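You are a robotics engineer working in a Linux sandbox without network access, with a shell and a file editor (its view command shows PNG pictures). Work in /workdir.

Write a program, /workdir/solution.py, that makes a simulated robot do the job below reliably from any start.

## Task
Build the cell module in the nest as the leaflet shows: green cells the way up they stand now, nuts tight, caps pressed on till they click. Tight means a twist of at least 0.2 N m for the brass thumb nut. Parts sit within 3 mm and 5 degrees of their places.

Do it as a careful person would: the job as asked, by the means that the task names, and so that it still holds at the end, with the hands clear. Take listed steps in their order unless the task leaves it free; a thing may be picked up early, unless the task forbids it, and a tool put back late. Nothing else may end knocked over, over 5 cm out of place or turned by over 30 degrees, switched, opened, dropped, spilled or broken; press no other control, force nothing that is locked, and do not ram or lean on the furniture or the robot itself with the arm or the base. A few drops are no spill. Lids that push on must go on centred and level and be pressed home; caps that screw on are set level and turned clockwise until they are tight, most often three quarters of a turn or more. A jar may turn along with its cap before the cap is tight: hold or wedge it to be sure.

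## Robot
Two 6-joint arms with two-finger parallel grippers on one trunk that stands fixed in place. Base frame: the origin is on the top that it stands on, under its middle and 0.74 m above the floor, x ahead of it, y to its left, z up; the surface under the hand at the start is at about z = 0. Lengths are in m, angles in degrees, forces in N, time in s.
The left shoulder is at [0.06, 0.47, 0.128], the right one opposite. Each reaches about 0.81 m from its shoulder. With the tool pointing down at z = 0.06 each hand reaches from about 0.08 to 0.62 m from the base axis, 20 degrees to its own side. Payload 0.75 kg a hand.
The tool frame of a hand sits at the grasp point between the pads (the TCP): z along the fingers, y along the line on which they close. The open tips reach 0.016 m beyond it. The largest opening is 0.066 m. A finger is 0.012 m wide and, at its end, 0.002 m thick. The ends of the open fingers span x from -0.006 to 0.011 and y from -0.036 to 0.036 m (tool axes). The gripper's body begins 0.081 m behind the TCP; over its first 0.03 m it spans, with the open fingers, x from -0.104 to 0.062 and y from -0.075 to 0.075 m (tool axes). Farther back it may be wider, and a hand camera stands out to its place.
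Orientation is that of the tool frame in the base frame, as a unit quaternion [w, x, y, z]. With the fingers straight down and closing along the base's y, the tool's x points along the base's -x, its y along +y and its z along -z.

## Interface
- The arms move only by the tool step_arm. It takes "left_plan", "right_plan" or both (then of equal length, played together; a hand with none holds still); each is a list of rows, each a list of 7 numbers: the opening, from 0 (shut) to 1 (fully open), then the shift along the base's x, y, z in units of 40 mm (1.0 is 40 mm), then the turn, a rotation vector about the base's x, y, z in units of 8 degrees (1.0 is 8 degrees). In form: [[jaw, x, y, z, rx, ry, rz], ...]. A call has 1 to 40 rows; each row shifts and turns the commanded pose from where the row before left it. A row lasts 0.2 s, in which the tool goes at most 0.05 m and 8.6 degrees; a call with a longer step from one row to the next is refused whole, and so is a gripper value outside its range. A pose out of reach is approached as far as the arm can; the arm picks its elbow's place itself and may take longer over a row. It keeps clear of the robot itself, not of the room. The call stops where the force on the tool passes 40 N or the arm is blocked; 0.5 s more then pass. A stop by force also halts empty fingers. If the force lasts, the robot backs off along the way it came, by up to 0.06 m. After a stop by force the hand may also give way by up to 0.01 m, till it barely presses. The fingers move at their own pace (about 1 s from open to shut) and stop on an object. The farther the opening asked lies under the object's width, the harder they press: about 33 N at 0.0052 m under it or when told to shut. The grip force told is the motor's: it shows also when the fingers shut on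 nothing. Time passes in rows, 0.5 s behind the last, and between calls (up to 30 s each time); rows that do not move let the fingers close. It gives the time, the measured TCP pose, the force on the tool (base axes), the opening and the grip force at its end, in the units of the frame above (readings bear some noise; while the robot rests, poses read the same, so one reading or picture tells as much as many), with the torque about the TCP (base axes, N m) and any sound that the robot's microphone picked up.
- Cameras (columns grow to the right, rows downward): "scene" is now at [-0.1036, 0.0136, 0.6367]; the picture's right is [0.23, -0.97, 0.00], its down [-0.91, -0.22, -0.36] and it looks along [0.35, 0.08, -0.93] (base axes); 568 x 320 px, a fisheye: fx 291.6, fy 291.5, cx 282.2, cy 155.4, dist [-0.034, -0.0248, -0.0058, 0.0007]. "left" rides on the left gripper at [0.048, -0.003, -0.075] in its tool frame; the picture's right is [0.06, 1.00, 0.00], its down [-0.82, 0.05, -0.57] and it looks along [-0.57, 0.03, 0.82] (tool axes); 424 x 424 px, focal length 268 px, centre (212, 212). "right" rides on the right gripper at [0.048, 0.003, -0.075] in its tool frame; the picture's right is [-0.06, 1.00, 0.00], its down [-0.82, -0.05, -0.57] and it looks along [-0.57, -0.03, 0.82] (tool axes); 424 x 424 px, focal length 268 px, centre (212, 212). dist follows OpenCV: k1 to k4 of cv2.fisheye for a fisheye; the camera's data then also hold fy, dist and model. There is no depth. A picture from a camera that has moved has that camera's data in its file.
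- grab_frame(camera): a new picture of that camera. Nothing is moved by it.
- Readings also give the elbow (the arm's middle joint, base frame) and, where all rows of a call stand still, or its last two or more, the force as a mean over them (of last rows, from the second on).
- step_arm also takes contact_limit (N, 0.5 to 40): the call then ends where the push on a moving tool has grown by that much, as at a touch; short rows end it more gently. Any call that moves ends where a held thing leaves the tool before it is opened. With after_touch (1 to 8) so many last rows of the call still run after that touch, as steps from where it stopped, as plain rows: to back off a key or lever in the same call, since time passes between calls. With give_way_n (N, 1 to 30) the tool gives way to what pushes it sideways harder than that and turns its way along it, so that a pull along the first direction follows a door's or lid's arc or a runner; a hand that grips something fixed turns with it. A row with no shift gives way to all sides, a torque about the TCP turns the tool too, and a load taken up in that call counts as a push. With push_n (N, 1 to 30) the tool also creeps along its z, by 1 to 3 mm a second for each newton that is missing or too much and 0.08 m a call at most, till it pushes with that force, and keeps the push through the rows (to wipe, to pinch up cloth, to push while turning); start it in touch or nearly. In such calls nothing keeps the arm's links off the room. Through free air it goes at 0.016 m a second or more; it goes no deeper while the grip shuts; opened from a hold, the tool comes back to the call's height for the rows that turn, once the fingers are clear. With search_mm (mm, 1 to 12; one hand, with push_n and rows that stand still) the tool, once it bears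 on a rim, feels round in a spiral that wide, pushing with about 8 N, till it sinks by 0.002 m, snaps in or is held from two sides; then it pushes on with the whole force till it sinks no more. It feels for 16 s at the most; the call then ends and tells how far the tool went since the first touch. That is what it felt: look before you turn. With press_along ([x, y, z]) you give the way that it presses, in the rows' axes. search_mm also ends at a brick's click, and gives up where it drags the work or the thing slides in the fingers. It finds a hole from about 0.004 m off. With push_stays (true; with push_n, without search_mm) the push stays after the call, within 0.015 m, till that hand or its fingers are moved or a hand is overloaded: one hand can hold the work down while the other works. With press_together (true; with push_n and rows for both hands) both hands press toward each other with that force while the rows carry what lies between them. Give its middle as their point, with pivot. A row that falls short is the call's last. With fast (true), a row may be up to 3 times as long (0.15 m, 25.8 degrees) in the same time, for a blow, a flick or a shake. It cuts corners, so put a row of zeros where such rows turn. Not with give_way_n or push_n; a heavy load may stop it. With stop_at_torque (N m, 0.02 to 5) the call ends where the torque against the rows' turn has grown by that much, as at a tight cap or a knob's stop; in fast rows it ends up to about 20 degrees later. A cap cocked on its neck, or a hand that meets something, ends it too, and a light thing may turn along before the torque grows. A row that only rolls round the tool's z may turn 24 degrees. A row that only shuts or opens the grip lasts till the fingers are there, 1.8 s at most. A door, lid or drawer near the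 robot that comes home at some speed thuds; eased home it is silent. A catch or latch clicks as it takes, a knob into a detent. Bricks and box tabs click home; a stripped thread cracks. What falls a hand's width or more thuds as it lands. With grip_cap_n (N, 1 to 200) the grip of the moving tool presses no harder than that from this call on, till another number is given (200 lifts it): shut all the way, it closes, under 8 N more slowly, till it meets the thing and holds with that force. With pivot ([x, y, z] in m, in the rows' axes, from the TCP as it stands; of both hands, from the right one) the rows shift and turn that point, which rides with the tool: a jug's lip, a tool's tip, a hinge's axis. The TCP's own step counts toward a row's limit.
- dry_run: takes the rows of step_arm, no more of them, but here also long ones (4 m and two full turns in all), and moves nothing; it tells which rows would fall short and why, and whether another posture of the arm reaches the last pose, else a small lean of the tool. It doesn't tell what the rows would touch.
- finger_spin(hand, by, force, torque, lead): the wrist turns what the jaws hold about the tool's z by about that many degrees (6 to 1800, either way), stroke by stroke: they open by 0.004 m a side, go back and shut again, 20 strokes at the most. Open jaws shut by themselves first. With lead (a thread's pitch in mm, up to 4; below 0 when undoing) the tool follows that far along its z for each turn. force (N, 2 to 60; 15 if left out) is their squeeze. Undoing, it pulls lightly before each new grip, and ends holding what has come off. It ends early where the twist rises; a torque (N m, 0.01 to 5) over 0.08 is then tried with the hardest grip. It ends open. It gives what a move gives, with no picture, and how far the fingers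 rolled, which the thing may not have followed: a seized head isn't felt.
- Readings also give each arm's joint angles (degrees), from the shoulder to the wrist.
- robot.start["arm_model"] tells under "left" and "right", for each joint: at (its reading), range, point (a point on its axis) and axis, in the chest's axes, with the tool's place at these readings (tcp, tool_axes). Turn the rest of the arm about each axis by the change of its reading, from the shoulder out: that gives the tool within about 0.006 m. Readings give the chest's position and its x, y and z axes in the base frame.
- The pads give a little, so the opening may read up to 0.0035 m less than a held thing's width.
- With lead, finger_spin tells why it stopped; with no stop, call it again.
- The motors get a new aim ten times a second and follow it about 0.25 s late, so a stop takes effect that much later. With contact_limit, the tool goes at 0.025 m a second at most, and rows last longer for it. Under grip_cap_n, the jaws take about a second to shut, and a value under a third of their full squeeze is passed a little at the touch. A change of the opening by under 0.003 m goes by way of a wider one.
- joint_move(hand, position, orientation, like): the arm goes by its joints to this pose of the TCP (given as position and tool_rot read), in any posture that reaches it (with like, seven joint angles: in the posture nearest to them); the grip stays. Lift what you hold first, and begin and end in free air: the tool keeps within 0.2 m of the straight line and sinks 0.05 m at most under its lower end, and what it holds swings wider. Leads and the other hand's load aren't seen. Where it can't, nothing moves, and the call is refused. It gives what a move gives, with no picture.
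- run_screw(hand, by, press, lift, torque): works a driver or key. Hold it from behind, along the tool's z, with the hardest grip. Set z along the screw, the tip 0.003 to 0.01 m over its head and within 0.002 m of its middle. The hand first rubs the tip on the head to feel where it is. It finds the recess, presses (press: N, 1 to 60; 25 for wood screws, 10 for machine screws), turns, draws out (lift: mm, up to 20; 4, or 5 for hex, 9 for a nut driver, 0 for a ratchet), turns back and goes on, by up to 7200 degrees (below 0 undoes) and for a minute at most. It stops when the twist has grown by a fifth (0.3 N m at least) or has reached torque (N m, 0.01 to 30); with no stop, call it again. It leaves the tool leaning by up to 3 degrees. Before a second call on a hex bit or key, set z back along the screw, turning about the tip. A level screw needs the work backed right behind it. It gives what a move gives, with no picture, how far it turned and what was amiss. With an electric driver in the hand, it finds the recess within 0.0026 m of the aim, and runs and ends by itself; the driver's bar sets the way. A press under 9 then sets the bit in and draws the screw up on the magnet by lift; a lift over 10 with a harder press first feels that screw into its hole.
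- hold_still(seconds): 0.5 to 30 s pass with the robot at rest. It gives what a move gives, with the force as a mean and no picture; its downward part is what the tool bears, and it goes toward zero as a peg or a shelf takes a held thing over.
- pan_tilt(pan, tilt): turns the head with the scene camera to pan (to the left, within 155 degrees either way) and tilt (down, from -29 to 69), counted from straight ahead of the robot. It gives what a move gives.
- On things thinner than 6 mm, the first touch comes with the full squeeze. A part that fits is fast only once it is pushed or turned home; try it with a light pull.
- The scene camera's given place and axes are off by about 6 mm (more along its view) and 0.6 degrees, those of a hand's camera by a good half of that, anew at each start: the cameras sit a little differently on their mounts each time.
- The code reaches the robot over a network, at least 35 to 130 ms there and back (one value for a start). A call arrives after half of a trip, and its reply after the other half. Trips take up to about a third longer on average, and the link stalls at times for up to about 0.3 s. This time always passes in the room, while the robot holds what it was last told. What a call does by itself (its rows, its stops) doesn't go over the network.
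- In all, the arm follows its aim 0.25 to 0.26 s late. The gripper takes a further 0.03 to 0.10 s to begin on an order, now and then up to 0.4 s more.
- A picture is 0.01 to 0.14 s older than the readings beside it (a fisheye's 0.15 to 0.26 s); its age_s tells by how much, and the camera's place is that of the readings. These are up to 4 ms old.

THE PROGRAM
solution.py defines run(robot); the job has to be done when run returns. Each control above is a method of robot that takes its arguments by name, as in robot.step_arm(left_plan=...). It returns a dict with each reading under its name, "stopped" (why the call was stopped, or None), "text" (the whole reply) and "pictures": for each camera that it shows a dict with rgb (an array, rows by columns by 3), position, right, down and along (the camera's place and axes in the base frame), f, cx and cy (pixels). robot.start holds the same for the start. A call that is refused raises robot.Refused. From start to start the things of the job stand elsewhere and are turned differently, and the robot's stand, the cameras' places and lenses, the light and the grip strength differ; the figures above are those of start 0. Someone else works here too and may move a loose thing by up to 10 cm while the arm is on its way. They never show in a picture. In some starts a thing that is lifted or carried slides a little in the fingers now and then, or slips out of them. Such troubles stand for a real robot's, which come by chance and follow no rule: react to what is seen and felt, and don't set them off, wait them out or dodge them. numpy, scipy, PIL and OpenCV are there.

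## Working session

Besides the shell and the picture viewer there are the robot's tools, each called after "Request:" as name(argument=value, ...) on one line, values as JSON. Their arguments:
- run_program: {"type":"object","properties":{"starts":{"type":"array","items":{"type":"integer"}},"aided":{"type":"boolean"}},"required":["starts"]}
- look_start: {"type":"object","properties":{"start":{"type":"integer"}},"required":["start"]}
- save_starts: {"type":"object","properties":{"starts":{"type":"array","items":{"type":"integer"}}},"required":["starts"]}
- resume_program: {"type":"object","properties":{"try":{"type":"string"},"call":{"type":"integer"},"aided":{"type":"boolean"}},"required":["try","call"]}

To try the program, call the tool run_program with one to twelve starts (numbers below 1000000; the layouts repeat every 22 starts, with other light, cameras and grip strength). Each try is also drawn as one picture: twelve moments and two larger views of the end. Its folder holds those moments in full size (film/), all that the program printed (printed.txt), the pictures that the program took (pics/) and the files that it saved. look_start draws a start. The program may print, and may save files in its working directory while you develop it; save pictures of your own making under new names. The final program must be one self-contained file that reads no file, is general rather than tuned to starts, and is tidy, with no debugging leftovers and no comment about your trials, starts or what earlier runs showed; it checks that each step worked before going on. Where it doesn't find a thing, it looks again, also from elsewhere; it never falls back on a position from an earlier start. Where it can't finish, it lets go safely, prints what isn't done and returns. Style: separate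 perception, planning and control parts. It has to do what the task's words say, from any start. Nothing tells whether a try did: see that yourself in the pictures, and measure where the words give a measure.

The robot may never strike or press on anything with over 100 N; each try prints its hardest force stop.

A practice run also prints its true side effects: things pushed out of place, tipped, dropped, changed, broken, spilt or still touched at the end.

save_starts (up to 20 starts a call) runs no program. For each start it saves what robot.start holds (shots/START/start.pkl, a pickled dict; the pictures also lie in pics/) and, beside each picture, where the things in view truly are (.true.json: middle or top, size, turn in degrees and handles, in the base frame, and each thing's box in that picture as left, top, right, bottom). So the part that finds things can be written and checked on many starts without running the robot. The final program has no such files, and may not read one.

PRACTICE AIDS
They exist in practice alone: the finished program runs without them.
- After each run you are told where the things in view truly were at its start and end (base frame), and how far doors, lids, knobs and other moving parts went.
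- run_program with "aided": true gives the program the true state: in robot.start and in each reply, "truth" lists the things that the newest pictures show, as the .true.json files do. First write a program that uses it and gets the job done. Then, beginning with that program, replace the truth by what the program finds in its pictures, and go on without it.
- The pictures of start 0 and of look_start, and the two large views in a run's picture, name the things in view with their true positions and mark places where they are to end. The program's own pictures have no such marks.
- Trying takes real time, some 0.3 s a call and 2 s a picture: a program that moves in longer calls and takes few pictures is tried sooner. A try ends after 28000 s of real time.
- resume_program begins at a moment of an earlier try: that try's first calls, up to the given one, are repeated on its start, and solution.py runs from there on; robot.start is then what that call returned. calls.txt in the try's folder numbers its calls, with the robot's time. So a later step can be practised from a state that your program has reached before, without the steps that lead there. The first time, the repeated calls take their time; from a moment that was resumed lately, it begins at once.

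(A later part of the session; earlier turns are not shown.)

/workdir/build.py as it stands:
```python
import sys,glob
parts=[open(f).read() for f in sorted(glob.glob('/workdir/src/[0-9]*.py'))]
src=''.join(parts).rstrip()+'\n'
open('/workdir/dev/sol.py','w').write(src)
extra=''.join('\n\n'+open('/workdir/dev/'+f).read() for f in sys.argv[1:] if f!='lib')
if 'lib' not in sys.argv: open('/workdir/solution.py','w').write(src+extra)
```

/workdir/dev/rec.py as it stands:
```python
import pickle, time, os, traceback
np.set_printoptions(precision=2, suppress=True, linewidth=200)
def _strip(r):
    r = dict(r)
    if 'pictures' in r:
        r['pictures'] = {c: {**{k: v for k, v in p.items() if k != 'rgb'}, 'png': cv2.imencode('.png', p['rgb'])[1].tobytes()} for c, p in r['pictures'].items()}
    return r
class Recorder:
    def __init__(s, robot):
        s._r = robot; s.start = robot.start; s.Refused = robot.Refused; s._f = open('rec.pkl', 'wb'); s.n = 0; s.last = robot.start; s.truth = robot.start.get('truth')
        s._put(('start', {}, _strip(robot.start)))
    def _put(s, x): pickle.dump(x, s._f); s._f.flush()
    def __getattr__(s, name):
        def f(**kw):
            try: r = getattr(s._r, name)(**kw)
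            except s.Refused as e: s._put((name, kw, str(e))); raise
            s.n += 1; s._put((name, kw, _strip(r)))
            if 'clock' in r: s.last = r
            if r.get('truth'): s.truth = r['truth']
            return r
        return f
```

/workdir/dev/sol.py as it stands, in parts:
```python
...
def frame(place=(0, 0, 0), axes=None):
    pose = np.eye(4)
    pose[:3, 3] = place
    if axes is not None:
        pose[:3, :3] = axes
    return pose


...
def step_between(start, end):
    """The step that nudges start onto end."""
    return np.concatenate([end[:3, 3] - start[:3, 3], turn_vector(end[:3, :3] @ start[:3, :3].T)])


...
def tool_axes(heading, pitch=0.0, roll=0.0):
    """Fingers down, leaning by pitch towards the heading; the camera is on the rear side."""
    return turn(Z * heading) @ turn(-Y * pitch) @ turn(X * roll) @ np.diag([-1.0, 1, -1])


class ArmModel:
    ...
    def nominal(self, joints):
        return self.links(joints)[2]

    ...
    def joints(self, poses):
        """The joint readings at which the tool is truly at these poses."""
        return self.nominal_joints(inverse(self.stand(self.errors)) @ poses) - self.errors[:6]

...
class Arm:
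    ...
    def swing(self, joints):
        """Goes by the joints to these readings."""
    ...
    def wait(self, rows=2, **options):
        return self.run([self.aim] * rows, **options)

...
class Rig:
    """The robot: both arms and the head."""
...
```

View /workdir/tmp/m.png

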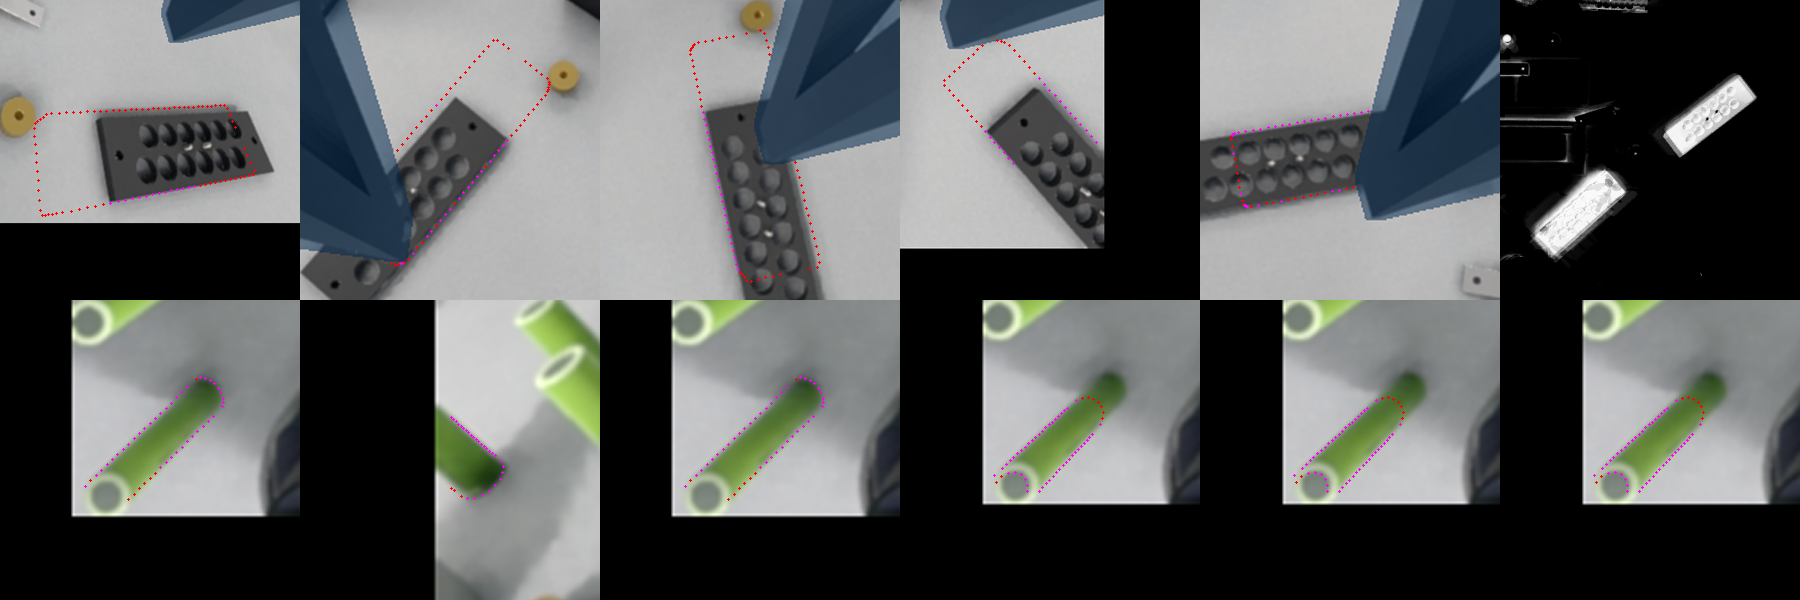

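```bash
cd /workdir && cat > dev/x_servo.py <<'E'
H=np.array([0.2,0.85,0.42,0.2,0.35,0.25])
LOG=[]
def step(arm,target,rows,gain,tag):
    q0=arm.joints.copy(); lead=arm.cmd-q0; e=target-q0; s=np.sign(e)*(np.abs(e)>0.03)
    new=np.where(s!=0,s*np.maximum(s*lead,gain*H),lead)
    u=np.arange(1,rows+1)/rows; u=u*u*(3-2*u)
    cmds=[q0+e*k+new for k in u]
    arm.run([arm.model.nominal(c) for c in cmds]); arm.cmd=cmds[-1]
    LOG.append((tag,arm.hand,q0,lead,target,arm.cmd.copy(),arm.joints.copy()))
    return step_between(arm.model.nominal(target),arm.model.nominal(arm.joints))
def run(robot):
    robot=Recorder(robot); rig=Rig(robot); rng=np.random.default_rng(0)
    for arm in rig.arms.values(): arm.swing(arm.model.joints(frame((260,arm.model.side*470,260),tool_axes(0))))
    for arm in rig.arms.values():
        s=arm.model.side
        for n,(x,y,h,p) in enumerate([(250,100,-90,0),(280,-100,-90,30),(200,0,-90,10),(150,250,0,0),(400,300,-40,0),(260,-40,-90,20)]):
            P=lambda dz,d=0: arm.model.joints(frame(np.array((x,s*y,135.+dz))+d,tool_axes(s*h,p)))
            arm.swing(P(70)); arm.cmd=P(70)
            out=[]
            for dz,rows in ((30,3),(15,2),(8,2),(4,2),(2,2),(2,2),(2,2),(-4,3),(-16,4)):
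                out.append(step(arm,P(dz),rows,0.8,'down')[:3])
            print(arm.hand[0],n,' '.join('%.1f,%.1f,%.1f'%tuple(o) for o in out))
            for k in range(3):
                d=rng.normal(0,1.5,3)
                out=[step(arm,P(-16,d),2,0.8,'fine')[:3] for _ in range(4)]
            a=arm.joints.copy(); arm.wait(5); LOG.append(('wait',arm.hand,a,arm.cmd-a,a,arm.cmd.copy(),arm.joints.copy()))
            step(arm,P(70),5,0.8,'up')
        arm.swing(arm.model.joints(frame((260,arm.model.side*470,260),tool_axes(0))))
    pickle.dump(LOG,open('log.pkl','wb'))
E
python build.py rec.py x_servo.py
```

```text
(no output)
```

Request:
run_program(starts=[6,12])

```text
start 6: the program ran to its end; ended at 331 s after 292 calls; force stops 0; side effects: none; picture: runs/011_start6/film.png
truly, at the start (base frame, m): black cell carrier middle [0.216, -0.25, 0.042], turned 24.0 degrees; green battery cell middle [0.364, 0.425, 0.033], turned 90.0 degrees; green battery cell middle [0.222, 0.184, 0.033], turned 57.0 degrees; green battery cell middle [0.15, 0.247, 0.033], turned -33.0 degrees; green battery cell middle [0.157, -0.064, 0.033], turned -71.0 degrees; green battery cell middle [0.295, 0.139, 0.033], turned 151.0 degrees; green battery cell middle [0.481, 0.148, 0.033], turned -77.0 degrees; green battery cell middle [0.21, 0.038, 0.033], turned 53.0 degrees; green battery cell middle [0.239, 0.374, 0.033], turned 19.0 degrees; green battery cell middle [0.265, 0.426, 0.033], turned -141.0 degrees; green battery cell middle [0.223, 0.322, 0.033], turned -60.0 degrees; green battery cell middle [0.425, 0.158, 0.033], turned -172.0 degrees; green battery cell middle [0.477, -0.08, 0.033], turned 136.0 degrees; black top plate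 middle [0.414, -0.302, 0.009], turned -115.0 degrees; aluminium busbar middle [0.388, -0.199, 0.016], turned -34.0 degrees; copper busbar middle [0.481, 0.299, 0.011], turned 45.0 degrees
truly, at the end (base frame, m): black cell carrier middle [0.216, -0.25, 0.042], turned 24.0 degrees; green battery cell middle [0.364, 0.425, 0.033], turned 90.0 degrees; green battery cell middle [0.222, 0.184, 0.033], turned 57.0 degrees; green battery cell middle [0.15, 0.247, 0.033], turned -33.0 degrees; green battery cell middle [0.157, -0.064, 0.033], turned -71.0 degrees; green battery cell middle [0.295, 0.139, 0.033], turned 151.0 degrees; green battery cell middle [0.481, 0.148, 0.033], turned -77.0 degrees; green battery cell middle [0.21, 0.038, 0.033], turned 53.0 degrees; green battery cell middle [0.239, 0.374, 0.033], turned 19.0 degrees; green battery cell middle [0.265, 0.426, 0.033], turned -141.0 degrees; green battery cell middle [0.223, 0.322, 0.033], turned -60.0 degrees; green battery cell middle [0.425, 0.158, 0.033], turned -172.0 degrees; green battery cell middle [0.477, -0.08, 0.033], turned 136.0 degrees; black top plate middle [0.414, -0.302, 0.009], turned -115.0 degrees; aluminium busbar middle [0.388, -0.199, 0.016], turned -34.0 degrees; copper busbar middle [0.481, 0.299, 0.011], turned 45.0 degrees
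l 0 -0.2,1.2,-8.3 0.2,-0.2,-4.7 -1.2,1.3,-3.1 -1.2,0.7,-2.0 0.1,-0.7,-6.2 -0.0,1.0,-6.1 0.8,-1.0,-2.3 -0.2,0.6,1.2 0.4,1.8,-8.4
l 1 -1.2,0.7,-14.0 -1.0,0.8,-8.8 -0.2,1.1,-0.5 0.5,0.7,-13.3 0.6,0.8,-12.6 -0.1,0.6,-9.3 -1.4,2.3,-0.6 -0.9,1.0,-16.8 -0.1,1.7,-14.0
l 2 0.1,1.0,-3.1 -1.0,0.3,0.3 -1.1,1.3,-11.5 0.8,2.0,-6.6 -0.9,2.5,-7.8 -1.0,1.1,-2.6 -0.3,1.5,1.0 -0.4,2.7,-10.8 -2.1,1.7,-5.0
l 3 -0.7,1.8,-6.2 -1.1,1.7,-2.2 -0.9,1.3,-5.8 1.2,0.5,-1.4 -1.6,1.3,-1.9 -0.7,1.5,-1.2 0.4,0.9,-3.1 -1.5,1.2,-2.1 -0.3,2.5,-5.1
l 4 -0.5,0.9,-7.0 -0.9,0.3,-2.5 -0.7,1.0,-7.3 -2.1,0.3,-6.3 -1.0,0.3,-3.2 0.1,0.3,-0.8 -0.8,0.3,1.8 -2.1,0.3,-8.2 -2.6,0.7,-3.6
l 5 1.1,2.2,-5.3 -0.4,1.3,-2.6 -0.2,0.2,-12.8 0.2,2.0,-8.8 -0.7,1.9,-9.5 -0.2,0.3,-2.1 0.5,0.8,1.8 -1.2,1.1,-13.3 -1.0,1.6,-9.6
r 0 -0.5,-0.2,-8.1 -0.5,-0.5,-7.0 -0.2,-1.4,-4.6 -1.2,-1.9,-1.7 -0.1,0.1,-7.9 -0.7,-1.0,-6.6 -0.0,0.3,-0.6 0.4,-1.8,-8.0 -0.6,-0.8,-3.8
r 1 -2.2,-1.2,-19.5 -1.2,-2.1,-6.5 -0.1,-1.4,-3.5 -1.1,-2.0,-14.9 -0.5,-1.7,-9.4 -0.2,0.8,-6.0 -0.4,-0.4,-4.3 -0.6,-2.3,-2.1 -1.9,-2.3,-14.2
r 2 -0.5,-0.8,-1.0 -0.1,0.1,-10.3 -0.4,-2.1,-9.1 -0.1,-1.7,-6.5 -0.8,-0.5,-2.2 0.3,0.2,1.1 -0.6,-1.8,-11.4 -1.0,-2.0,-9.3 -0.7,-0.9,-4.1
r 3 1.2,-1.6,-4.5 -1.4,-1.0,-1.7 -0.5,-1.2,-4.6 0.8,-1.8,-2.7 -0.4,-0.4,0.1 -0.1,-0.1,-3.8 -0.9,-1.1,-1.7 -0.9,-2.0,-4.5 -0.2,-1.3,-4.4
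r 4 -0.3,-1.3,-7.9 -0.5,-1.1,-1.8 -0.8,-0.1,-1.8 -1.2,0.3,-8.7 0.1,-0.8,-6.7 -0.6,-1.3,-1.7 0.6,0.2,0.5 -0.6,-0.9,-8.6 -1.5,0.0,-3.8
r 5 0.7,-0.6,-5.6 -0.7,0.0,-2.9 0.1,-1.5,-3.5 -1.0,-2.1,-12.4 -0.7,-2.0,-9.1 -0.3,1.4,-4.5 -1.1,-1.4,-3.8 0.2,-1.7,0.0 -0.8,-1.7,-12.6

start 12: the program ran to its end; ended at 343 s after 292 calls; force stops 0; side effects: none; picture: runs/011_start12/film.png
truly, at the start (base frame, m): black cell carrier middle [0.156, -0.241, 0.042], turned 179.0 degrees; green battery cell middle [0.102, 0.292, 0.033], turned 56.0 degrees; green battery cell middle [0.121, 0.146, 0.033], turned 141.0 degrees; green battery cell middle [0.529, 0.154, 0.033], turned 79.0 degrees; green battery cell middle [0.516, 0.08, 0.033], turned -17.0 degrees; green battery cell middle [0.514, 0.268, 0.033], turned 137.0 degrees; green battery cell middle [0.348, 0.364, 0.033], turned 35.0 degrees; green battery cell middle [0.39, 0.397, 0.033], turned 155.0 degrees; green battery cell middle [0.154, 0.068, 0.033], turned -6.0 degrees; green battery cell middle [0.531, 0.225, 0.033], turned 72.0 degrees; green battery cell middle [0.294, 0.301, 0.038], turned -99.0 degrees; green battery cell middle [0.503, 0.025, 0.033], turned -34.0 degrees; green battery cell middle [0.17, 0.393, 0.033], turned 123.0 degrees; black top plate middle [0.349, -0.266, 0.009], turned -77.0 degrees; aluminium busbar middle [0.428, 0.051, 0.025], turned 113.0 degrees; copper busbar middle [0.328, -0.159, 0.017], turned 176.0 degrees
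truly, at the end (base frame, m): black cell carrier middle [0.156, -0.241, 0.042], turned 179.0 degrees; green battery cell middle [0.102, 0.292, 0.033], turned 56.0 degrees; green battery cell middle [0.121, 0.146, 0.033], turned 141.0 degrees; green battery cell middle [0.529, 0.154, 0.033], turned 79.0 degrees; green battery cell middle [0.516, 0.08, 0.033], turned -17.0 degrees; green battery cell middle [0.514, 0.268, 0.033], turned 137.0 degrees; green battery cell middle [0.348, 0.364, 0.033], turned 35.0 degrees; green battery cell middle [0.39, 0.397, 0.033], turned 155.0 degrees; green battery cell middle [0.154, 0.068, 0.033], turned -6.0 degrees; green battery cell middle [0.531, 0.225, 0.033], turned 72.0 degrees; green battery cell middle [0.294, 0.301, 0.038], turned -99.0 degrees; green battery cell middle [0.503, 0.025, 0.033], turned -34.0 degrees; green battery cell middle [0.17, 0.393, 0.033], turned 123.0 degrees; black top plate middle [0.349, -0.266, 0.009], turned -77.0 degrees; aluminium busbar middle [0.428, 0.051, 0.025], turned 113.0 degrees; copper busbar middle [0.328, -0.159, 0.017], turned 176.0 degrees
l 0 -0.5,-0.1,-9.1 -0.6,0.9,-4.1 -0.0,0.5,-3.6 -0.7,1.4,-2.1 0.4,-0.5,-6.6 -0.1,1.3,-6.5 0.4,-0.3,-2.0 -1.0,0.5,-8.7 -0.4,1.6,-4.4
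l 1 -0.4,0.2,-15.6 -1.1,0.2,-4.2 0.5,0.2,0.1 -0.8,2.0,-16.2 -1.0,2.0,-12.9 2.2,-1.6,-1.9 -0.9,2.6,-6.4 -1.7,2.0,-2.4 -1.0,0.8,-14.3
l 2 0.4,1.2,-3.0 -0.5,0.9,-9.7 -0.8,1.6,-7.3 -0.0,0.8,-6.3 0.5,0.7,-1.1 0.3,-1.1,1.5 -0.7,0.9,-8.6 -0.6,1.3,-8.1 0.2,1.6,-3.0
l 3 0.7,2.1,-4.6 -2.1,1.0,-5.3 0.2,0.9,-2.0 -1.2,0.4,-4.2 -0.5,1.0,-2.9 -0.9,1.7,-1.0 -0.4,1.6,-4.0 -0.3,1.4,-2.4 -1.3,1.0,-4.6
l 4 -0.4,0.5,-7.8 -0.7,0.3,-3.9 -0.3,0.4,-1.1 -1.4,-0.2,-7.3 -0.5,0.0,-5.6 -1.4,1.1,-0.8 0.1,-0.1,-0.5 -1.0,0.7,-7.4 -1.6,-0.7,-4.1
l 5 0.5,1.9,-6.9 -0.8,2.0,-2.8 -0.6,1.0,-12.0 -0.3,0.7,-10.5 -0.1,0.0,-6.1 -0.6,1.0,0.3 0.6,-0.9,-8.0 -0.1,1.0,-7.2 -1.0,0.5,-3.6
r 0 -0.2,-0.6,-9.4 -0.3,-0.9,-6.6 -0.7,-1.6,-4.9 -0.4,-1.4,-2.2 -1.3,-0.8,-8.8 -0.3,-0.6,-8.1 -0.0,-0.8,-0.0 -1.1,-1.3,-8.2 -0.2,-1.5,-3.3
r 1 -0.8,0.2,-16.2 -0.9,-1.0,-5.1 -0.9,-1.1,-2.1 -0.3,-1.5,-16.1 0.8,-0.5,-17.0 -1.8,-2.0,-4.9 -0.8,0.1,2.2 -0.8,-1.7,-14.2 -0.9,-2.6,-10.8
r 2 -0.7,-1.3,-2.1 -0.9,-1.3,-11.5 -0.4,-2.3,-7.9 -0.4,-1.0,-6.5 1.1,1.0,1.1 0.0,-0.9,-10.1 -0.7,0.8,-9.5 0.1,-1.5,-3.8 -0.4,-1.4,-10.8
r 3 0.5,-0.7,-5.3 -0.1,-1.8,-1.4 -0.6,-1.0,-4.8 -0.4,-1.5,-2.7 -0.2,-0.7,-0.3 -0.0,0.3,-4.1 -0.2,-1.2,-2.0 -0.1,-1.8,-0.4 -0.7,-1.3,-5.1
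r 4 -0.8,-1.0,-7.4 -0.6,-0.9,-5.0 -1.9,-0.3,-1.7 -1.1,-0.3,-8.3 -1.7,-1.3,-6.0 0.1,-0.3,-0.8 -0.1,-0.6,-5.5 -2.6,0.6,-5.5 -1.1,-1.3,-8.0
r 5 0.6,-0.6,-7.2 -0.2,-1.1,-6.8 -0.2,-2.6,-3.2 -1.2,-0.5,-1.4 1.6,-0.4,-10.0 -0.2,-1.9,-10.1 -0.2,-0.2,-4.4 -0.8,-1.8,-2.5 -0.2,-0.0,-12.4
```

```bash
cd /workdir && ls && wc -l src/* dev/* && cat build.py && cat src/10_geometry.py
```

```text
build.py
dev
pics
runs
shots
solution.py
src
start0
tmp
   171 src/10_geometry.py
   234 src/20_shapes.py
   133 src/25_robot.py
   289 src/30_views.py
   186 src/35_finding.py
    80 src/50_control.py
    20 dev/an1.py
    43 dev/an2.py
    10 dev/an3.py
    11 dev/an4.py
    19 dev/an5.py
    24 dev/an6.py
    81 dev/ba1.py
   128 dev/ba2.py
    70 dev/ba3.py
    48 dev/base.py
    21 dev/c1.py
    21 dev/c2.py
    31 dev/dbg.py
    46 dev/e2.py
    37 dev/e3.py
    36 dev/e4.py
    72 dev/edges0.py
    12 dev/f1.py
    22 dev/f2.py
    15 dev/f3.py
    16 dev/f4.py
    14 dev/g1.py
    16 dev/g2.py
    25 dev/kin0.py
    56 dev/load.py
    11 dev/m1.py
    23 dev/m2.py
    12 dev/meas.py
    15 dev/mt.py
    14 dev/o1.py
    30 dev/o2.py
     3 dev/par.sh
    21 dev/rec.py
    34 dev/rect.py
  1091 dev/sol.py
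    18 dev/x_grip.py
    29 dev/x_servo.py
    17 dev/x_survey.py
    17 dev/x_sv.py
  3322 total
import sys,glob
parts=[open(f).read() for f in sorted(glob.glob('/workdir/src/[0-9]*.py'))]
src=''.join(parts).rstrip()+'\n'
open('/workdir/dev/sol.py','w').write(src)
extra=''.join('\n\n'+open('/workdir/dev/'+f).read() for f in sys.argv[1:] if f!='lib')
if 'lib' not in sys.argv: open('/workdir/solution.py','w').write(src+extra)
"""Builds the cell module in its nest with two arms.

The file has five parts: geometry, the shapes of the things, perception, planning, and control
with the job itself. Lengths are in millimetres and angles in degrees; only the calls to the
robot use metres. A pose is a 4 x 4 matrix.
"""
import functools
import itertools
import math

import cv2
import numpy as np
from scipy.linalg import block_diag
from scipy.spatial import ConvexHull
from scipy.spatial.transform import Rotation

# ======================================================================================
# Geometry
# ======================================================================================

X, Y, Z = np.eye(3)


def length(v):
    return np.sqrt(np.sum(np.square(v), axis=-1))


def unit(v):
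    return v / np.maximum(length(v), 1e-9)[..., None]


def dot(a, b):
    return np.sum(a * b, axis=-1)


def ramp(value, low, high):
    """0 at low, 1 at high, and linear between."""
    return np.clip((value - low) / (high - low), 0, 1)


def angle_between(a, b):
    return np.degrees(np.arccos(np.clip(dot(unit(a), unit(b)), -1, 1)))


def turn(vector):
    """The rotation matrix of a rotation vector."""
    return cv2.Rodrigues(np.radians(np.asarray(vector, float)))[0]


def turn_vector(matrix):
    sine = (matrix - matrix.T)[[2, 0, 1], [1, 2, 0]] / 2
    angle = math.degrees(math.atan2(length(sine), (np.trace(matrix) - 1) / 2))
    return unit(sine) * angle if angle < 170 else Rotation.from_matrix(matrix).as_rotvec(degrees=True)


def turn_onto(a, b):
    """The smallest rotation that takes direction a to direction b."""
    axis = np.cross(a, b)
    if length(axis) < 1e-6:
        axis = np.cross(a, X if abs(a[0]) < 0.7 else Y)
    return turn(unit(axis) * angle_between(a, b))


def frame(place=(0, 0, 0), axes=None):
    pose = np.eye(4)
    pose[:3, 3] = place
    if axes is not None:
        pose[:3, :3] = axes
    return pose


def level(x, y, z=0.0, yaw=0.0):
    return frame((x, y, z), turn(Z * yaw))


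def yaw_of(direction):
    return math.degrees(math.atan2(direction[1], direction[0]))


def inverse(pose):
    return frame(-pose[:3, 3] @ pose[:3, :3], pose[:3, :3].T)


def carry(pose, points):
    return np.asarray(points) @ pose[:3, :3].T + pose[:3, 3]


def shifted(pose, shift):
    return frame(pose[:3, 3] + shift, pose[:3, :3])


def nudged(pose, step):
    """The pose shifted by step[:3] and turned about its own origin by step[3:]."""
    return frame(pose[:3, 3] + step[:3], turn(step[3:]) @ pose[:3, :3])


def step_between(start, end):
    """The step that nudges start onto end."""
    return np.concatenate([end[:3, 3] - start[:3, 3], turn_vector(end[:3, :3] @ start[:3, :3].T)])


class Solid:
    """A convex piece of a thing."""

    FACES = 14

    def __init__(self, corners):
        self.corners = np.array(corners, float)
        planes = np.unique(ConvexHull(self.corners).equations.round(4) + 0.0, axis=0)
        self.planes = planes[np.arange(self.FACES) % len(planes)]
        self.centre = self.corners.mean(0)
        self.radius = length(self.corners - self.centre).max()


def block(xs, ys, zs):
    return Solid(list(itertools.product(xs, ys, zs)))


def slab(long, wide, zs):
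    return block((-long / 2, long / 2), (-wide / 2, wide / 2), zs)


def spokes(count):
    angles = (np.arange(count) + 0.5) * 2 * np.pi / count
    return np.stack([np.cos(angles), np.sin(angles), np.zeros(count)], axis=1)


def drum(radius, zs, x=0.0):
    return Solid(np.vstack([radius * spokes(12) + (x, 0, z) for z in zs]))


class Obstacles:
    """The solids of several things in the base frame, for sight lines and clearances."""

    def __init__(self, things):
        planes, centres, radii = [np.zeros((0, Solid.FACES, 4))], [np.zeros((0, 3))], [[]]
        for thing in things:
            planes.append(thing.shape.planes @ inverse(thing.pose))
            centres.append(carry(thing.pose, thing.shape.centres))
            radii.append(thing.shape.radii)
        self.planes, self.centres, self.radii = map(np.concatenate, (planes, centres, radii))

    def hide(self, eye, points):
        """Tells for each point whether a solid lies between it and the eye."""
        rays = unit(points - eye)
        towards = self.centres - eye
        along = rays @ towards.T
        near = dot(towards, towards) - along ** 2 < self.radii ** 2
        ray, solid = np.nonzero(near & (along - self.radii < length(points - eye)[:, None]))
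        planes = self.planes[solid]
        start = planes[..., :3] @ eye + planes[..., 3] + 0.5
        end = np.einsum("nkj,nj->nk", planes[..., :3], (points - rays)[ray]) + planes[..., 3] + 0.5
        crossing = start / np.where(start == end, 1e-9, start - end)
        enter = np.where(start > 0, np.where(end > 0, 2, crossing), 0).max(1, initial=0)
        leave = np.where(end > 0, np.where(start > 0, -1, crossing), 1).min(1, initial=1)
        hidden = np.zeros(len(points), bool)
        hidden[ray[enter < leave]] = True
        return hidden

    def gaps(self, points, limit=25.0):
        """The distance of each point from the nearest solid, up to the limit."""
        squares = (dot(points, points)[:, None] - 2 * points @ self.centres.T
                   + dot(self.centres, self.centres))
        point, solid = np.nonzero(squares < (self.radii + limit) ** 2)
        planes = self.planes[solid]
        outside = np.einsum("nkj,nj->nk", planes[..., :3], points[point]) + planes[..., 3]
        gaps = np.full(len(points), limit)
        np.minimum.at(gaps, point, outside.max(1, initial=-np.inf))
        return gaps
```

```bash
cd /workdir && cat src/20_shapes.py src/25_robot.py
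```

```text
# ======================================================================================
# The shapes of the things
# ======================================================================================

# An edge is sought where a mix of red, green and blue falls; "either" takes a rise as well.
HUES = {"light": (1 / 3, 1 / 3, 1 / 3), "dark": (-1 / 3, -1 / 3, -1 / 3),
        "either": (1 / 3, 1 / 3, 1 / 3), "green": (-0.5, 1, -0.5), "blue": (-1, 0, 1),
        "brass": (0.5, 0.5, -1), "copper": (1, 0, -1), "red": (1, -0.5, -0.5)}
HUE_NAMES = list(HUES)
HUE_MIXES = np.array(list(HUES.values()), np.float32)

# The columns of a table of edge samples. A sample is seen while its front face is turned
# towards the camera and its back face away; OUT points to the side where its hue falls.
# A sample with a RADIUS lies on a rod's axis and stands for the rod's left or right side.
POINT, ALONG, OUT, FRONT, BACK = (slice(3 * k, 3 * k + 3) for k in range(5))
HUE, RADIUS, OWNER = 15, 16, 17


def samples(points, along, out, front, back, hue, radius=0.0):
    columns = np.broadcast_arrays(points, along, out, front, back)
    return np.column_stack([*columns, np.tile((HUE_NAMES.index(hue), radius, 0), (len(points), 1))])


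def points_along(a, b, spacing):
    count = max(2, round(length(b - a) / spacing))
    return a + (np.arange(count)[:, None] + 0.5) / count * (b - a)


def outline(points, along, one, other, hue):
    """The edge between two faces, seen while it is on the thing's outline."""
    return np.vstack([samples(points, along, one + other, one, other, hue),
                      samples(points, along, one + other, other, one, hue)])


def slab_outline(long, wide, zs, hue, spacing=6.0):
    half = np.array([long, wide, zs[1] - zs[0]]) / 2
    tables = []
    for along, one, other in ((X, Y, Z), (Y, Z, X), (Z, X, Y)):
        if along @ half > spacing:
            for a, b in itertools.product((-1, 1), repeat=2):
                middle = (a * one + b * other) * half + Z * np.mean(zs)
                points = points_along(middle - along * half, middle + along * half, spacing)
                tables.append(outline(points, along, a * one, b * other, hue))
    return np.vstack(tables)


def top_border(long, wide, z, hue, out=1, wall=0, spacing=6.0):
    """A rectangle on a top face. With a wall that faces outwards (1) or inwards (-1) below
    it, only the sides whose wall is turned away are used."""
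    half = np.array([long, wide, 0]) / 2
    tables = []
    for along, side in ((X, Y), (X, -Y), (Y, X), (Y, -X)):
        middle = side * half + Z * z
        points = points_along(middle - along * half, middle + along * half, spacing)
        tables.append(samples(points, along, out * side, Z, wall * side if wall else -Z, hue))
    return np.vstack(tables)


def ring(centre, radius, hue, out=1, wall=0, face=Z, count=16):
    """A circle on a flat face, with the same options as top_border."""
    radial = spokes(count)
    return samples(centre + radius * radial, np.cross(Z, radial), out * radial, face,
                   wall * radial if wall else -face, hue)


def rim(centre, radius, face, hue, count=20):
    """The rim at the end of a cylinder, seen where it is on the outline."""
    radial = spokes(count)
    return outline(centre + radius * radial, np.cross(Z, radial), face, radial, hue)


def rod(x, radius, zs, hue, spacing=3.0):
    """The two sides of an upright cylinder."""
    points = points_along(np.array([x, 0, zs[0]]), np.array([x, 0, zs[1]]), spacing)
    return np.vstack([samples(points, Z, Z, Z, Z, hue, side * radius) for side in (-1, 1)])


class Shape:
    """Convex solids, a table of edge samples, and the tint by which the thing is known."""

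    def __init__(self, solids, edges=(), tint=None):
        self.solids, self.tint = solids, tint
        self.edges = np.vstack([np.zeros((0, OWNER + 1)), *edges])
        self.planes = np.array([solid.planes for solid in solids])
        self.centres = np.array([solid.centre for solid in solids])
        self.radii = np.array([solid.radius for solid in solids])
        self.corners = np.vstack([solid.corners for solid in solids])
        self.centre = self.centres[0]


class Thing:
    """A shape at a pose. Its origin is the middle of its underside."""

    def __init__(self, name, shape, pose):
        self.name, self.shape, self.pose = name, shape, pose

    @property
    def centre(self):
        return carry(self.pose, self.shape.centre)

    @property
    def corners(self):
        return carry(self.pose, self.shape.corners)

    @property
    def tilt(self):
        return angle_between(self.pose[:3, 2], Z)

    def at(self, pose):
        return Thing(self.name, self.shape, pose)


NEST_FLOOR, NEST_TOP = 12.0, 22.0
CARRIER_LONG, CARRIER_WIDE, CARRIER_TOP, POCKET_FLOOR = 190.0, 58.0, 30.0, 4.0
STUD_X, STUD_SHOULDER, STUD_TOP = 84.0, 59.0, 85.0
PLATE_TOP, PIN_X, PIN_TOP = 10.0, 12.0, 17.0
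CELL_RADIUS, CELL_TOP = 9.2, 65.0
BAR_LONG, BAR_WIDE, BAR_TOP = 92.0, 22.0, 3.0
BAR_STUD_X, BAR_PIN_X, POST_X, POST_RADIUS, POST_FOOT, POST_TOP = 35.0, -37.0, -13.0, 5.0, 7.0, 21.0
NUT_RADIUS, NUT_TOP = 13.0, 13.0
CAP_RADIUS, CAP_TOP = 8.8, 18.5
POCKETS = [((k - 2.5) * 22.0 + row * 5.5, row * 12.5) for row in (1, -1) for k in range(6)]


def nest_shape():
    walls = [block((-106, 106), (side * 30, side * 40), (NEST_FLOOR, NEST_TOP)) for side in (-1, 1)]
    ends = [block((side * 96, side * 106), (-40, 40), (NEST_FLOOR, NEST_TOP)) for side in (-1, 1)]
    return Shape([slab(250, 105, (0, NEST_FLOOR)), *walls, *ends],
                 [top_border(212.4, 80.2, NEST_TOP, "light", wall=1),
                  top_border(192.2, 60.5, NEST_TOP, "light", out=-1, wall=-1),
                  top_border(250.5, 105.1, 11.5, "either", wall=1)], "grey")


def rest_shape():
    ribs = [block((x - 4, x + 4), (-40, 40), (6, 14)) for x in (-73, -1)]
    return Shape([slab(250, 90, (0, 6)), *ribs], [slab_outline(250.9, 90.7, (0, 5.8), "blue")], "blue")


def leaflet_shape():
    """The leaning board with the leaflet. Its origin is the middle of its front foot."""
    slope = np.array([0, 0.51, 0.86])
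    foot = samples(points_along(-210 * X, 210 * X, 10.0) + Z, X, -Y, Z, -Z, "light")
    sides = [samples(side * 210 * X + points_along(0 * slope, 60 * slope, 4.0), slope, side * X, Z, -Z, "light")
             for side in (-1, 1)]
    corners = [side * 212 * X + corner for side in (-1, 1) for corner in (0 * Y, 175 * Y, 340 * slope)]
    return Shape([Solid(corners)], [foot, *sides], "grey")


def carrier_shape():
    posts = [drum(6.4, (CARRIER_TOP, STUD_SHOULDER), x) for x in (-STUD_X, STUD_X)]
    studs = [drum(3.0, (STUD_SHOULDER, STUD_TOP), x) for x in (-STUD_X, STUD_X)]
    return Shape([slab(CARRIER_LONG, CARRIER_WIDE, (0, CARRIER_TOP)), *posts, *studs],
                 [slab_outline(CARRIER_LONG, CARRIER_WIDE, (0, CARRIER_TOP), "dark")], "dark")


def plate_shape():
    pins = [drum(2.0, (PLATE_TOP, PIN_TOP), x) for x in (-PIN_X, PIN_X)]
    return Shape([slab(CARRIER_LONG, CARRIER_WIDE, (0, PLATE_TOP)), *pins],
                 [slab_outline(CARRIER_LONG, CARRIER_WIDE, (0, PLATE_TOP), "dark", 4.0)], "dark")


def cell_shape():
    return Shape([drum(CELL_RADIUS, (0, CELL_TOP))],
                 [rim(0 * Z, CELL_RADIUS, -Z, "green"), rim(CELL_TOP * Z, CELL_RADIUS, Z, "green"),
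                  ring(CELL_TOP * Z, 6.7, "green", out=-1), rod(0, CELL_RADIUS, (3, CELL_TOP - 3), "green")], "green")


def bar_shape(hue):
    solids = [slab(BAR_LONG, BAR_WIDE, (0, BAR_TOP)), drum(8.0, (BAR_TOP, POST_FOOT), POST_X),
              drum(POST_RADIUS, (POST_FOOT, POST_TOP), POST_X)]
    inside = "light" if hue == "either" else hue
    holes = [ring(np.array([x, 0, BAR_TOP]), radius, inside, out=-1, count=12)
             for x, radius in ((BAR_STUD_X, 3.3), (BAR_PIN_X, 2.4))]
    if hue == "either":
        border = top_border(BAR_LONG, BAR_WIDE, BAR_TOP, hue, spacing=3.0)
    else:
        border = slab_outline(BAR_LONG, BAR_WIDE, (0, BAR_TOP), hue, 3.0)
    post = rim(np.array([POST_X, 0, POST_TOP - 0.7]), POST_RADIUS, Z, "either", 12)
    return Shape(solids, [border, *holes, post, rod(POST_X, POST_RADIUS, (POST_FOOT + 1, POST_TOP - 2), "either")],
                 "grey" if hue == "either" else hue)


def nut_shape():
    ends = ((0 * Z, -Z), (NUT_TOP * Z, Z))
    return Shape([drum(NUT_RADIUS, (0, NUT_TOP))],
                 [rim(end, NUT_RADIUS, face, "brass", 28) for end, face in ends]
                 + [ring(end, 3.2, "dark", face=face, count=12) for end, face in ends]
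                 + [rod(0, NUT_RADIUS, (1, NUT_TOP - 1), "brass")], "brass")


def cap_shape(hue):
    return Shape([drum(CAP_RADIUS, (0, CAP_TOP))],
                 [rim(0 * Z, CAP_RADIUS, -Z, hue), rim((CAP_TOP - 1.2) * Z, CAP_RADIUS, Z, hue),
                  rod(0, CAP_RADIUS, (1, CAP_TOP - 3), hue, 2.0)], hue)


SHAPES = {"nest": nest_shape(), "rest": rest_shape(), "leaflet": leaflet_shape(), "carrier": carrier_shape(),
          "rack": Shape([slab(180, 137, (0, 21))], [slab_outline(178, 135, (0, 20.5), "dark")], "dark"),
          "plate": plate_shape(), "cell": cell_shape(), "nut": nut_shape(),
          "copper bar": bar_shape("copper"), "aluminium bar": bar_shape("either"),
          "red cap": cap_shape("red"), "black cap": cap_shape("dark")}
FIXTURES = ("nest", "rest", "rack", "leaflet")


def make(name, pose):
    return Thing(name, SHAPES[name], pose)


def edge_table(things):
    """The edge samples of several things in the base frame."""
    tables = []
    for number, thing in enumerate(things):
        table = thing.shape.edges.copy()
        table[:, :HUE] = (table[:, :HUE].reshape(-1, 3) @ thing.pose[:3, :3].T).reshape(-1, HUE)
        table[:, POINT] += thing.pose[:3, 3]
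        table[:, OWNER] = number
        tables.append(table)
    return np.vstack(tables)


def facing_edges(table, eye):
    """The samples of a table that are turned towards an eye."""
    sight = eye - table[:, POINT]
    facing = (dot(sight, table[:, FRONT]) > 0.08 * length(sight)) & (dot(sight, table[:, BACK]) < 0)
    towards = sight - dot(sight, table[:, ALONG])[:, None] * table[:, ALONG]
    rods = (table[:, RADIUS] != 0) & (length(towards) > np.maximum(0.12 * length(sight), 1.3 * np.abs(table[:, RADIUS])))
    sides, towards = table[rods], towards[rods]
    share = sides[:, RADIUS, None] / length(towards)[:, None]
    sideways = np.sign(share) * np.cross(sides[:, ALONG], unit(towards))
    sides[:, OUT] = np.abs(share) * unit(towards) + np.sqrt(1 - share ** 2) * sideways
    sides[:, POINT] += np.abs(sides[:, RADIUS, None]) * sides[:, OUT]
    return np.vstack([table[facing], sides])


# ======================================================================================
# The robot's geometry
# ======================================================================================

HANDS = ("left", "right")
FULL_OPENING = 66.0
UPPER_ARM, FOREARM, WRIST_TO_TOOL = np.array([59.5, 0, 300.0]), 300.0, 200.0
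JOINT_LOW = np.array([-175, -104, 2, -175, -105, -175.0])
JOINT_HIGH = np.array([175, 70, 178, 175, 126, 175.0])


def tool_axes(heading, pitch=0.0, roll=0.0):
    """Fingers down, leaning by pitch towards the heading; the camera is on the rear side."""
    return turn(Z * heading) @ turn(-Y * pitch) @ turn(X * roll) @ np.diag([-1.0, 1, -1])


class ArmModel:
    """An arm's kinematics, with the errors that the calibration finds."""

    # Joint offsets (6), the camera's shift and turn on its mount (6), the shoulder's (5).
    ERROR_SPREAD = np.array([1.5, 1, 1, 3, 3, 3, 3, 3, 3, 0.35, 0.35, 0.35, 3, 3, 2, 0.4, 0.4])

    def __init__(self, hand):
        self.hand = hand
        self.side = 1 if hand == "left" else -1
        self.shoulder = np.array([60.0, 470.0 * self.side, 128.0])
        self.mount = np.eye(4)
        self.errors = np.zeros(len(self.ERROR_SPREAD))

    def links(self, joints):
        """The nominal poses of upper arm, forearm and tool."""
        upper = frame(self.shoulder, turn(-self.side * Z * joints[0]) @ turn(Y * joints[1]))
        fore = upper @ frame(UPPER_ARM, turn(Y * joints[2]))
        wrist = (turn(-self.side * Z * joints[3]) @ turn(Y * joints[4])
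                 @ turn(-self.side * Z * joints[5]))
        return upper, fore, fore @ frame(FOREARM * Z + WRIST_TO_TOOL * wrist[:, 2], wrist)

    def nominal(self, joints):
        return self.links(joints)[2]

    def body(self, joints, opening):
        """The arm's moving parts as things."""
        shapes = (UPPER_ARM_SHAPE, FOREARM_SHAPE, hand_shape(round(opening)))
        return [Thing("arm", shape, self.stand(self.errors) @ pose)
                for shape, pose in zip(shapes, self.links(joints + self.errors[:6]))]

    def jacobian(self, joints):
        """The tool's shift and turn for one degree of each joint."""
        pose = self.nominal(joints)
        changes = np.array([self.nominal(joints + change) - pose for change in 1e-4 * np.eye(6)]) / 1e-4
        spins = changes[:, :3, :3] @ pose[:3, :3].T
        return np.vstack([changes[:, :3, 3].T, np.degrees(spins[:, [2, 0, 1], [1, 2, 0]]).T])

    def stand(self, errors):
        return nudged(frame(self.shoulder), np.append(errors[12:], 0)) @ frame(-self.shoulder)

    def tool(self, joints, errors=None):
        """Where the tool truly is at these joint readings."""
        errors = self.errors if errors is None else errors
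        return self.stand(errors) @ self.nominal(joints + errors[:6])

    def camera_in_tool(self, errors=None):
        return nudged(self.mount, (self.errors if errors is None else errors)[6:12])

    def camera(self, joints, errors=None):
        return self.tool(joints, errors) @ self.camera_in_tool(errors)

    def effects(self, joints):
        """How the camera is nudged by one unit of each error."""
        camera = self.camera(joints)
        return np.transpose([step_between(camera, self.camera(joints, self.errors + change))
                             for change in 0.01 * np.eye(len(self.errors))]) / 0.01

    def nominal_joints(self, poses):
        """Joint angles for a stack of nominal tool poses; NaN where they are out of reach."""
        axes = poses[..., :3, :3]
        wrist = poses[..., :3, 3] - WRIST_TO_TOOL * axes[..., 2] - self.shoulder
        upper, crook = length(UPPER_ARM), math.atan2(UPPER_ARM[0], UPPER_ARM[2])
        cosine = (dot(wrist, wrist) - upper ** 2 - FOREARM ** 2) / (2 * upper * FOREARM)
        bend = np.arccos(np.where(np.abs(cosine) < 1, cosine, np.nan))
        swing = np.arctan2(wrist[..., 1], wrist[..., 0])
        lean = (np.arctan2(length(wrist[..., :2]), wrist[..., 2])
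                - np.arctan2(FOREARM * np.sin(bend), upper + FOREARM * np.cos(bend)))
        outward = np.stack([np.cos(swing), np.sin(swing), 0 * swing], axis=-1)
        sine, cosine = np.sin(lean + bend)[..., None], np.cos(lean + bend)[..., None]
        fore = np.stack([cosine * outward - sine * Z, np.cross(Z, outward),
                         sine * outward + cosine * Z], axis=-2)
        rest = fore @ axes
        return np.degrees(np.stack([
            -self.side * swing, lean - crook, bend + crook,
            -self.side * np.arctan2(rest[..., 1, 2], rest[..., 0, 2]),
            np.arccos(np.clip(rest[..., 2, 2], -1, 1)),
            -self.side * np.arctan2(rest[..., 2, 1], -rest[..., 2, 0])], axis=-1))

    def joints(self, poses):
        """The joint readings at which the tool is truly at these poses."""
        return self.nominal_joints(inverse(self.stand(self.errors)) @ poses) - self.errors[:6]

    def reaches(self, poses):
        """Whether the poses can be held with the arm clearly bent and off its joint limits."""
        joints = self.joints(poses)
        within = (joints > JOINT_LOW + 4) & (joints < JOINT_HIGH - 4)
        return within.all(-1) & (joints[..., 2] > 28) & (joints[..., 4] > 15)


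# Sections of a finger: z, its span in x, and its span outwards from the opening.
FINGER = ((16, (-2.5, 7.5), (0, 1.5)), (-30, (-23, 20), (3.2, 24.5)),
          (-50, (-32, 25.4), (4.7, 28)), (-74, (-25, 18), (6.5, 28)))
TIP = FINGER[0][0]
PALM = [block((-31, 17), (-78, 78), (-97, -73)), block((-43, 20), (-30, 30), (-134, -97)),
        block((-118, -43), (-26, 26), (-138, -97)), block((17, 58), (-12, 12), (-93, -73)),
        block((-45, 45), (-45, 45), (-228, -134))]


@functools.cache
def fingers_shape(opening):
    return Shape([Solid([(x, side * (opening / 2 + y), z) for z, xs, ys in FINGER for x in xs for y in ys])
                  for side in (-1, 1)])


@functools.cache
def hand_shape(opening):
    return Shape([*PALM, *fingers_shape(opening).solids])


UPPER_ARM_SHAPE = Shape([block((-25, 25), (-55, 55), (-30, 325)), block((0, 90), (-55, 55), (265, 335))])
FOREARM_SHAPE = Shape([block((-30, 30), (-50, 50), (-30, 320))])
ARM_STAND = Shape([drum(110, (0, 16)), drum(68, (16, 150)), block((-200, 0), (-50, 50), (0, 75))])
MAST = Shape([drum(52, (0, 65)), drum(40, (65, 112)),
              Solid(np.vstack([20 * spokes(12) + end for end in ((-5, 0, 100), (-140, 0, 500))]))])
STANDS = [Thing("mast", MAST, np.eye(4)), *(Thing("stand", ARM_STAND, level(60, y)) for y in (-470, 470))]
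```

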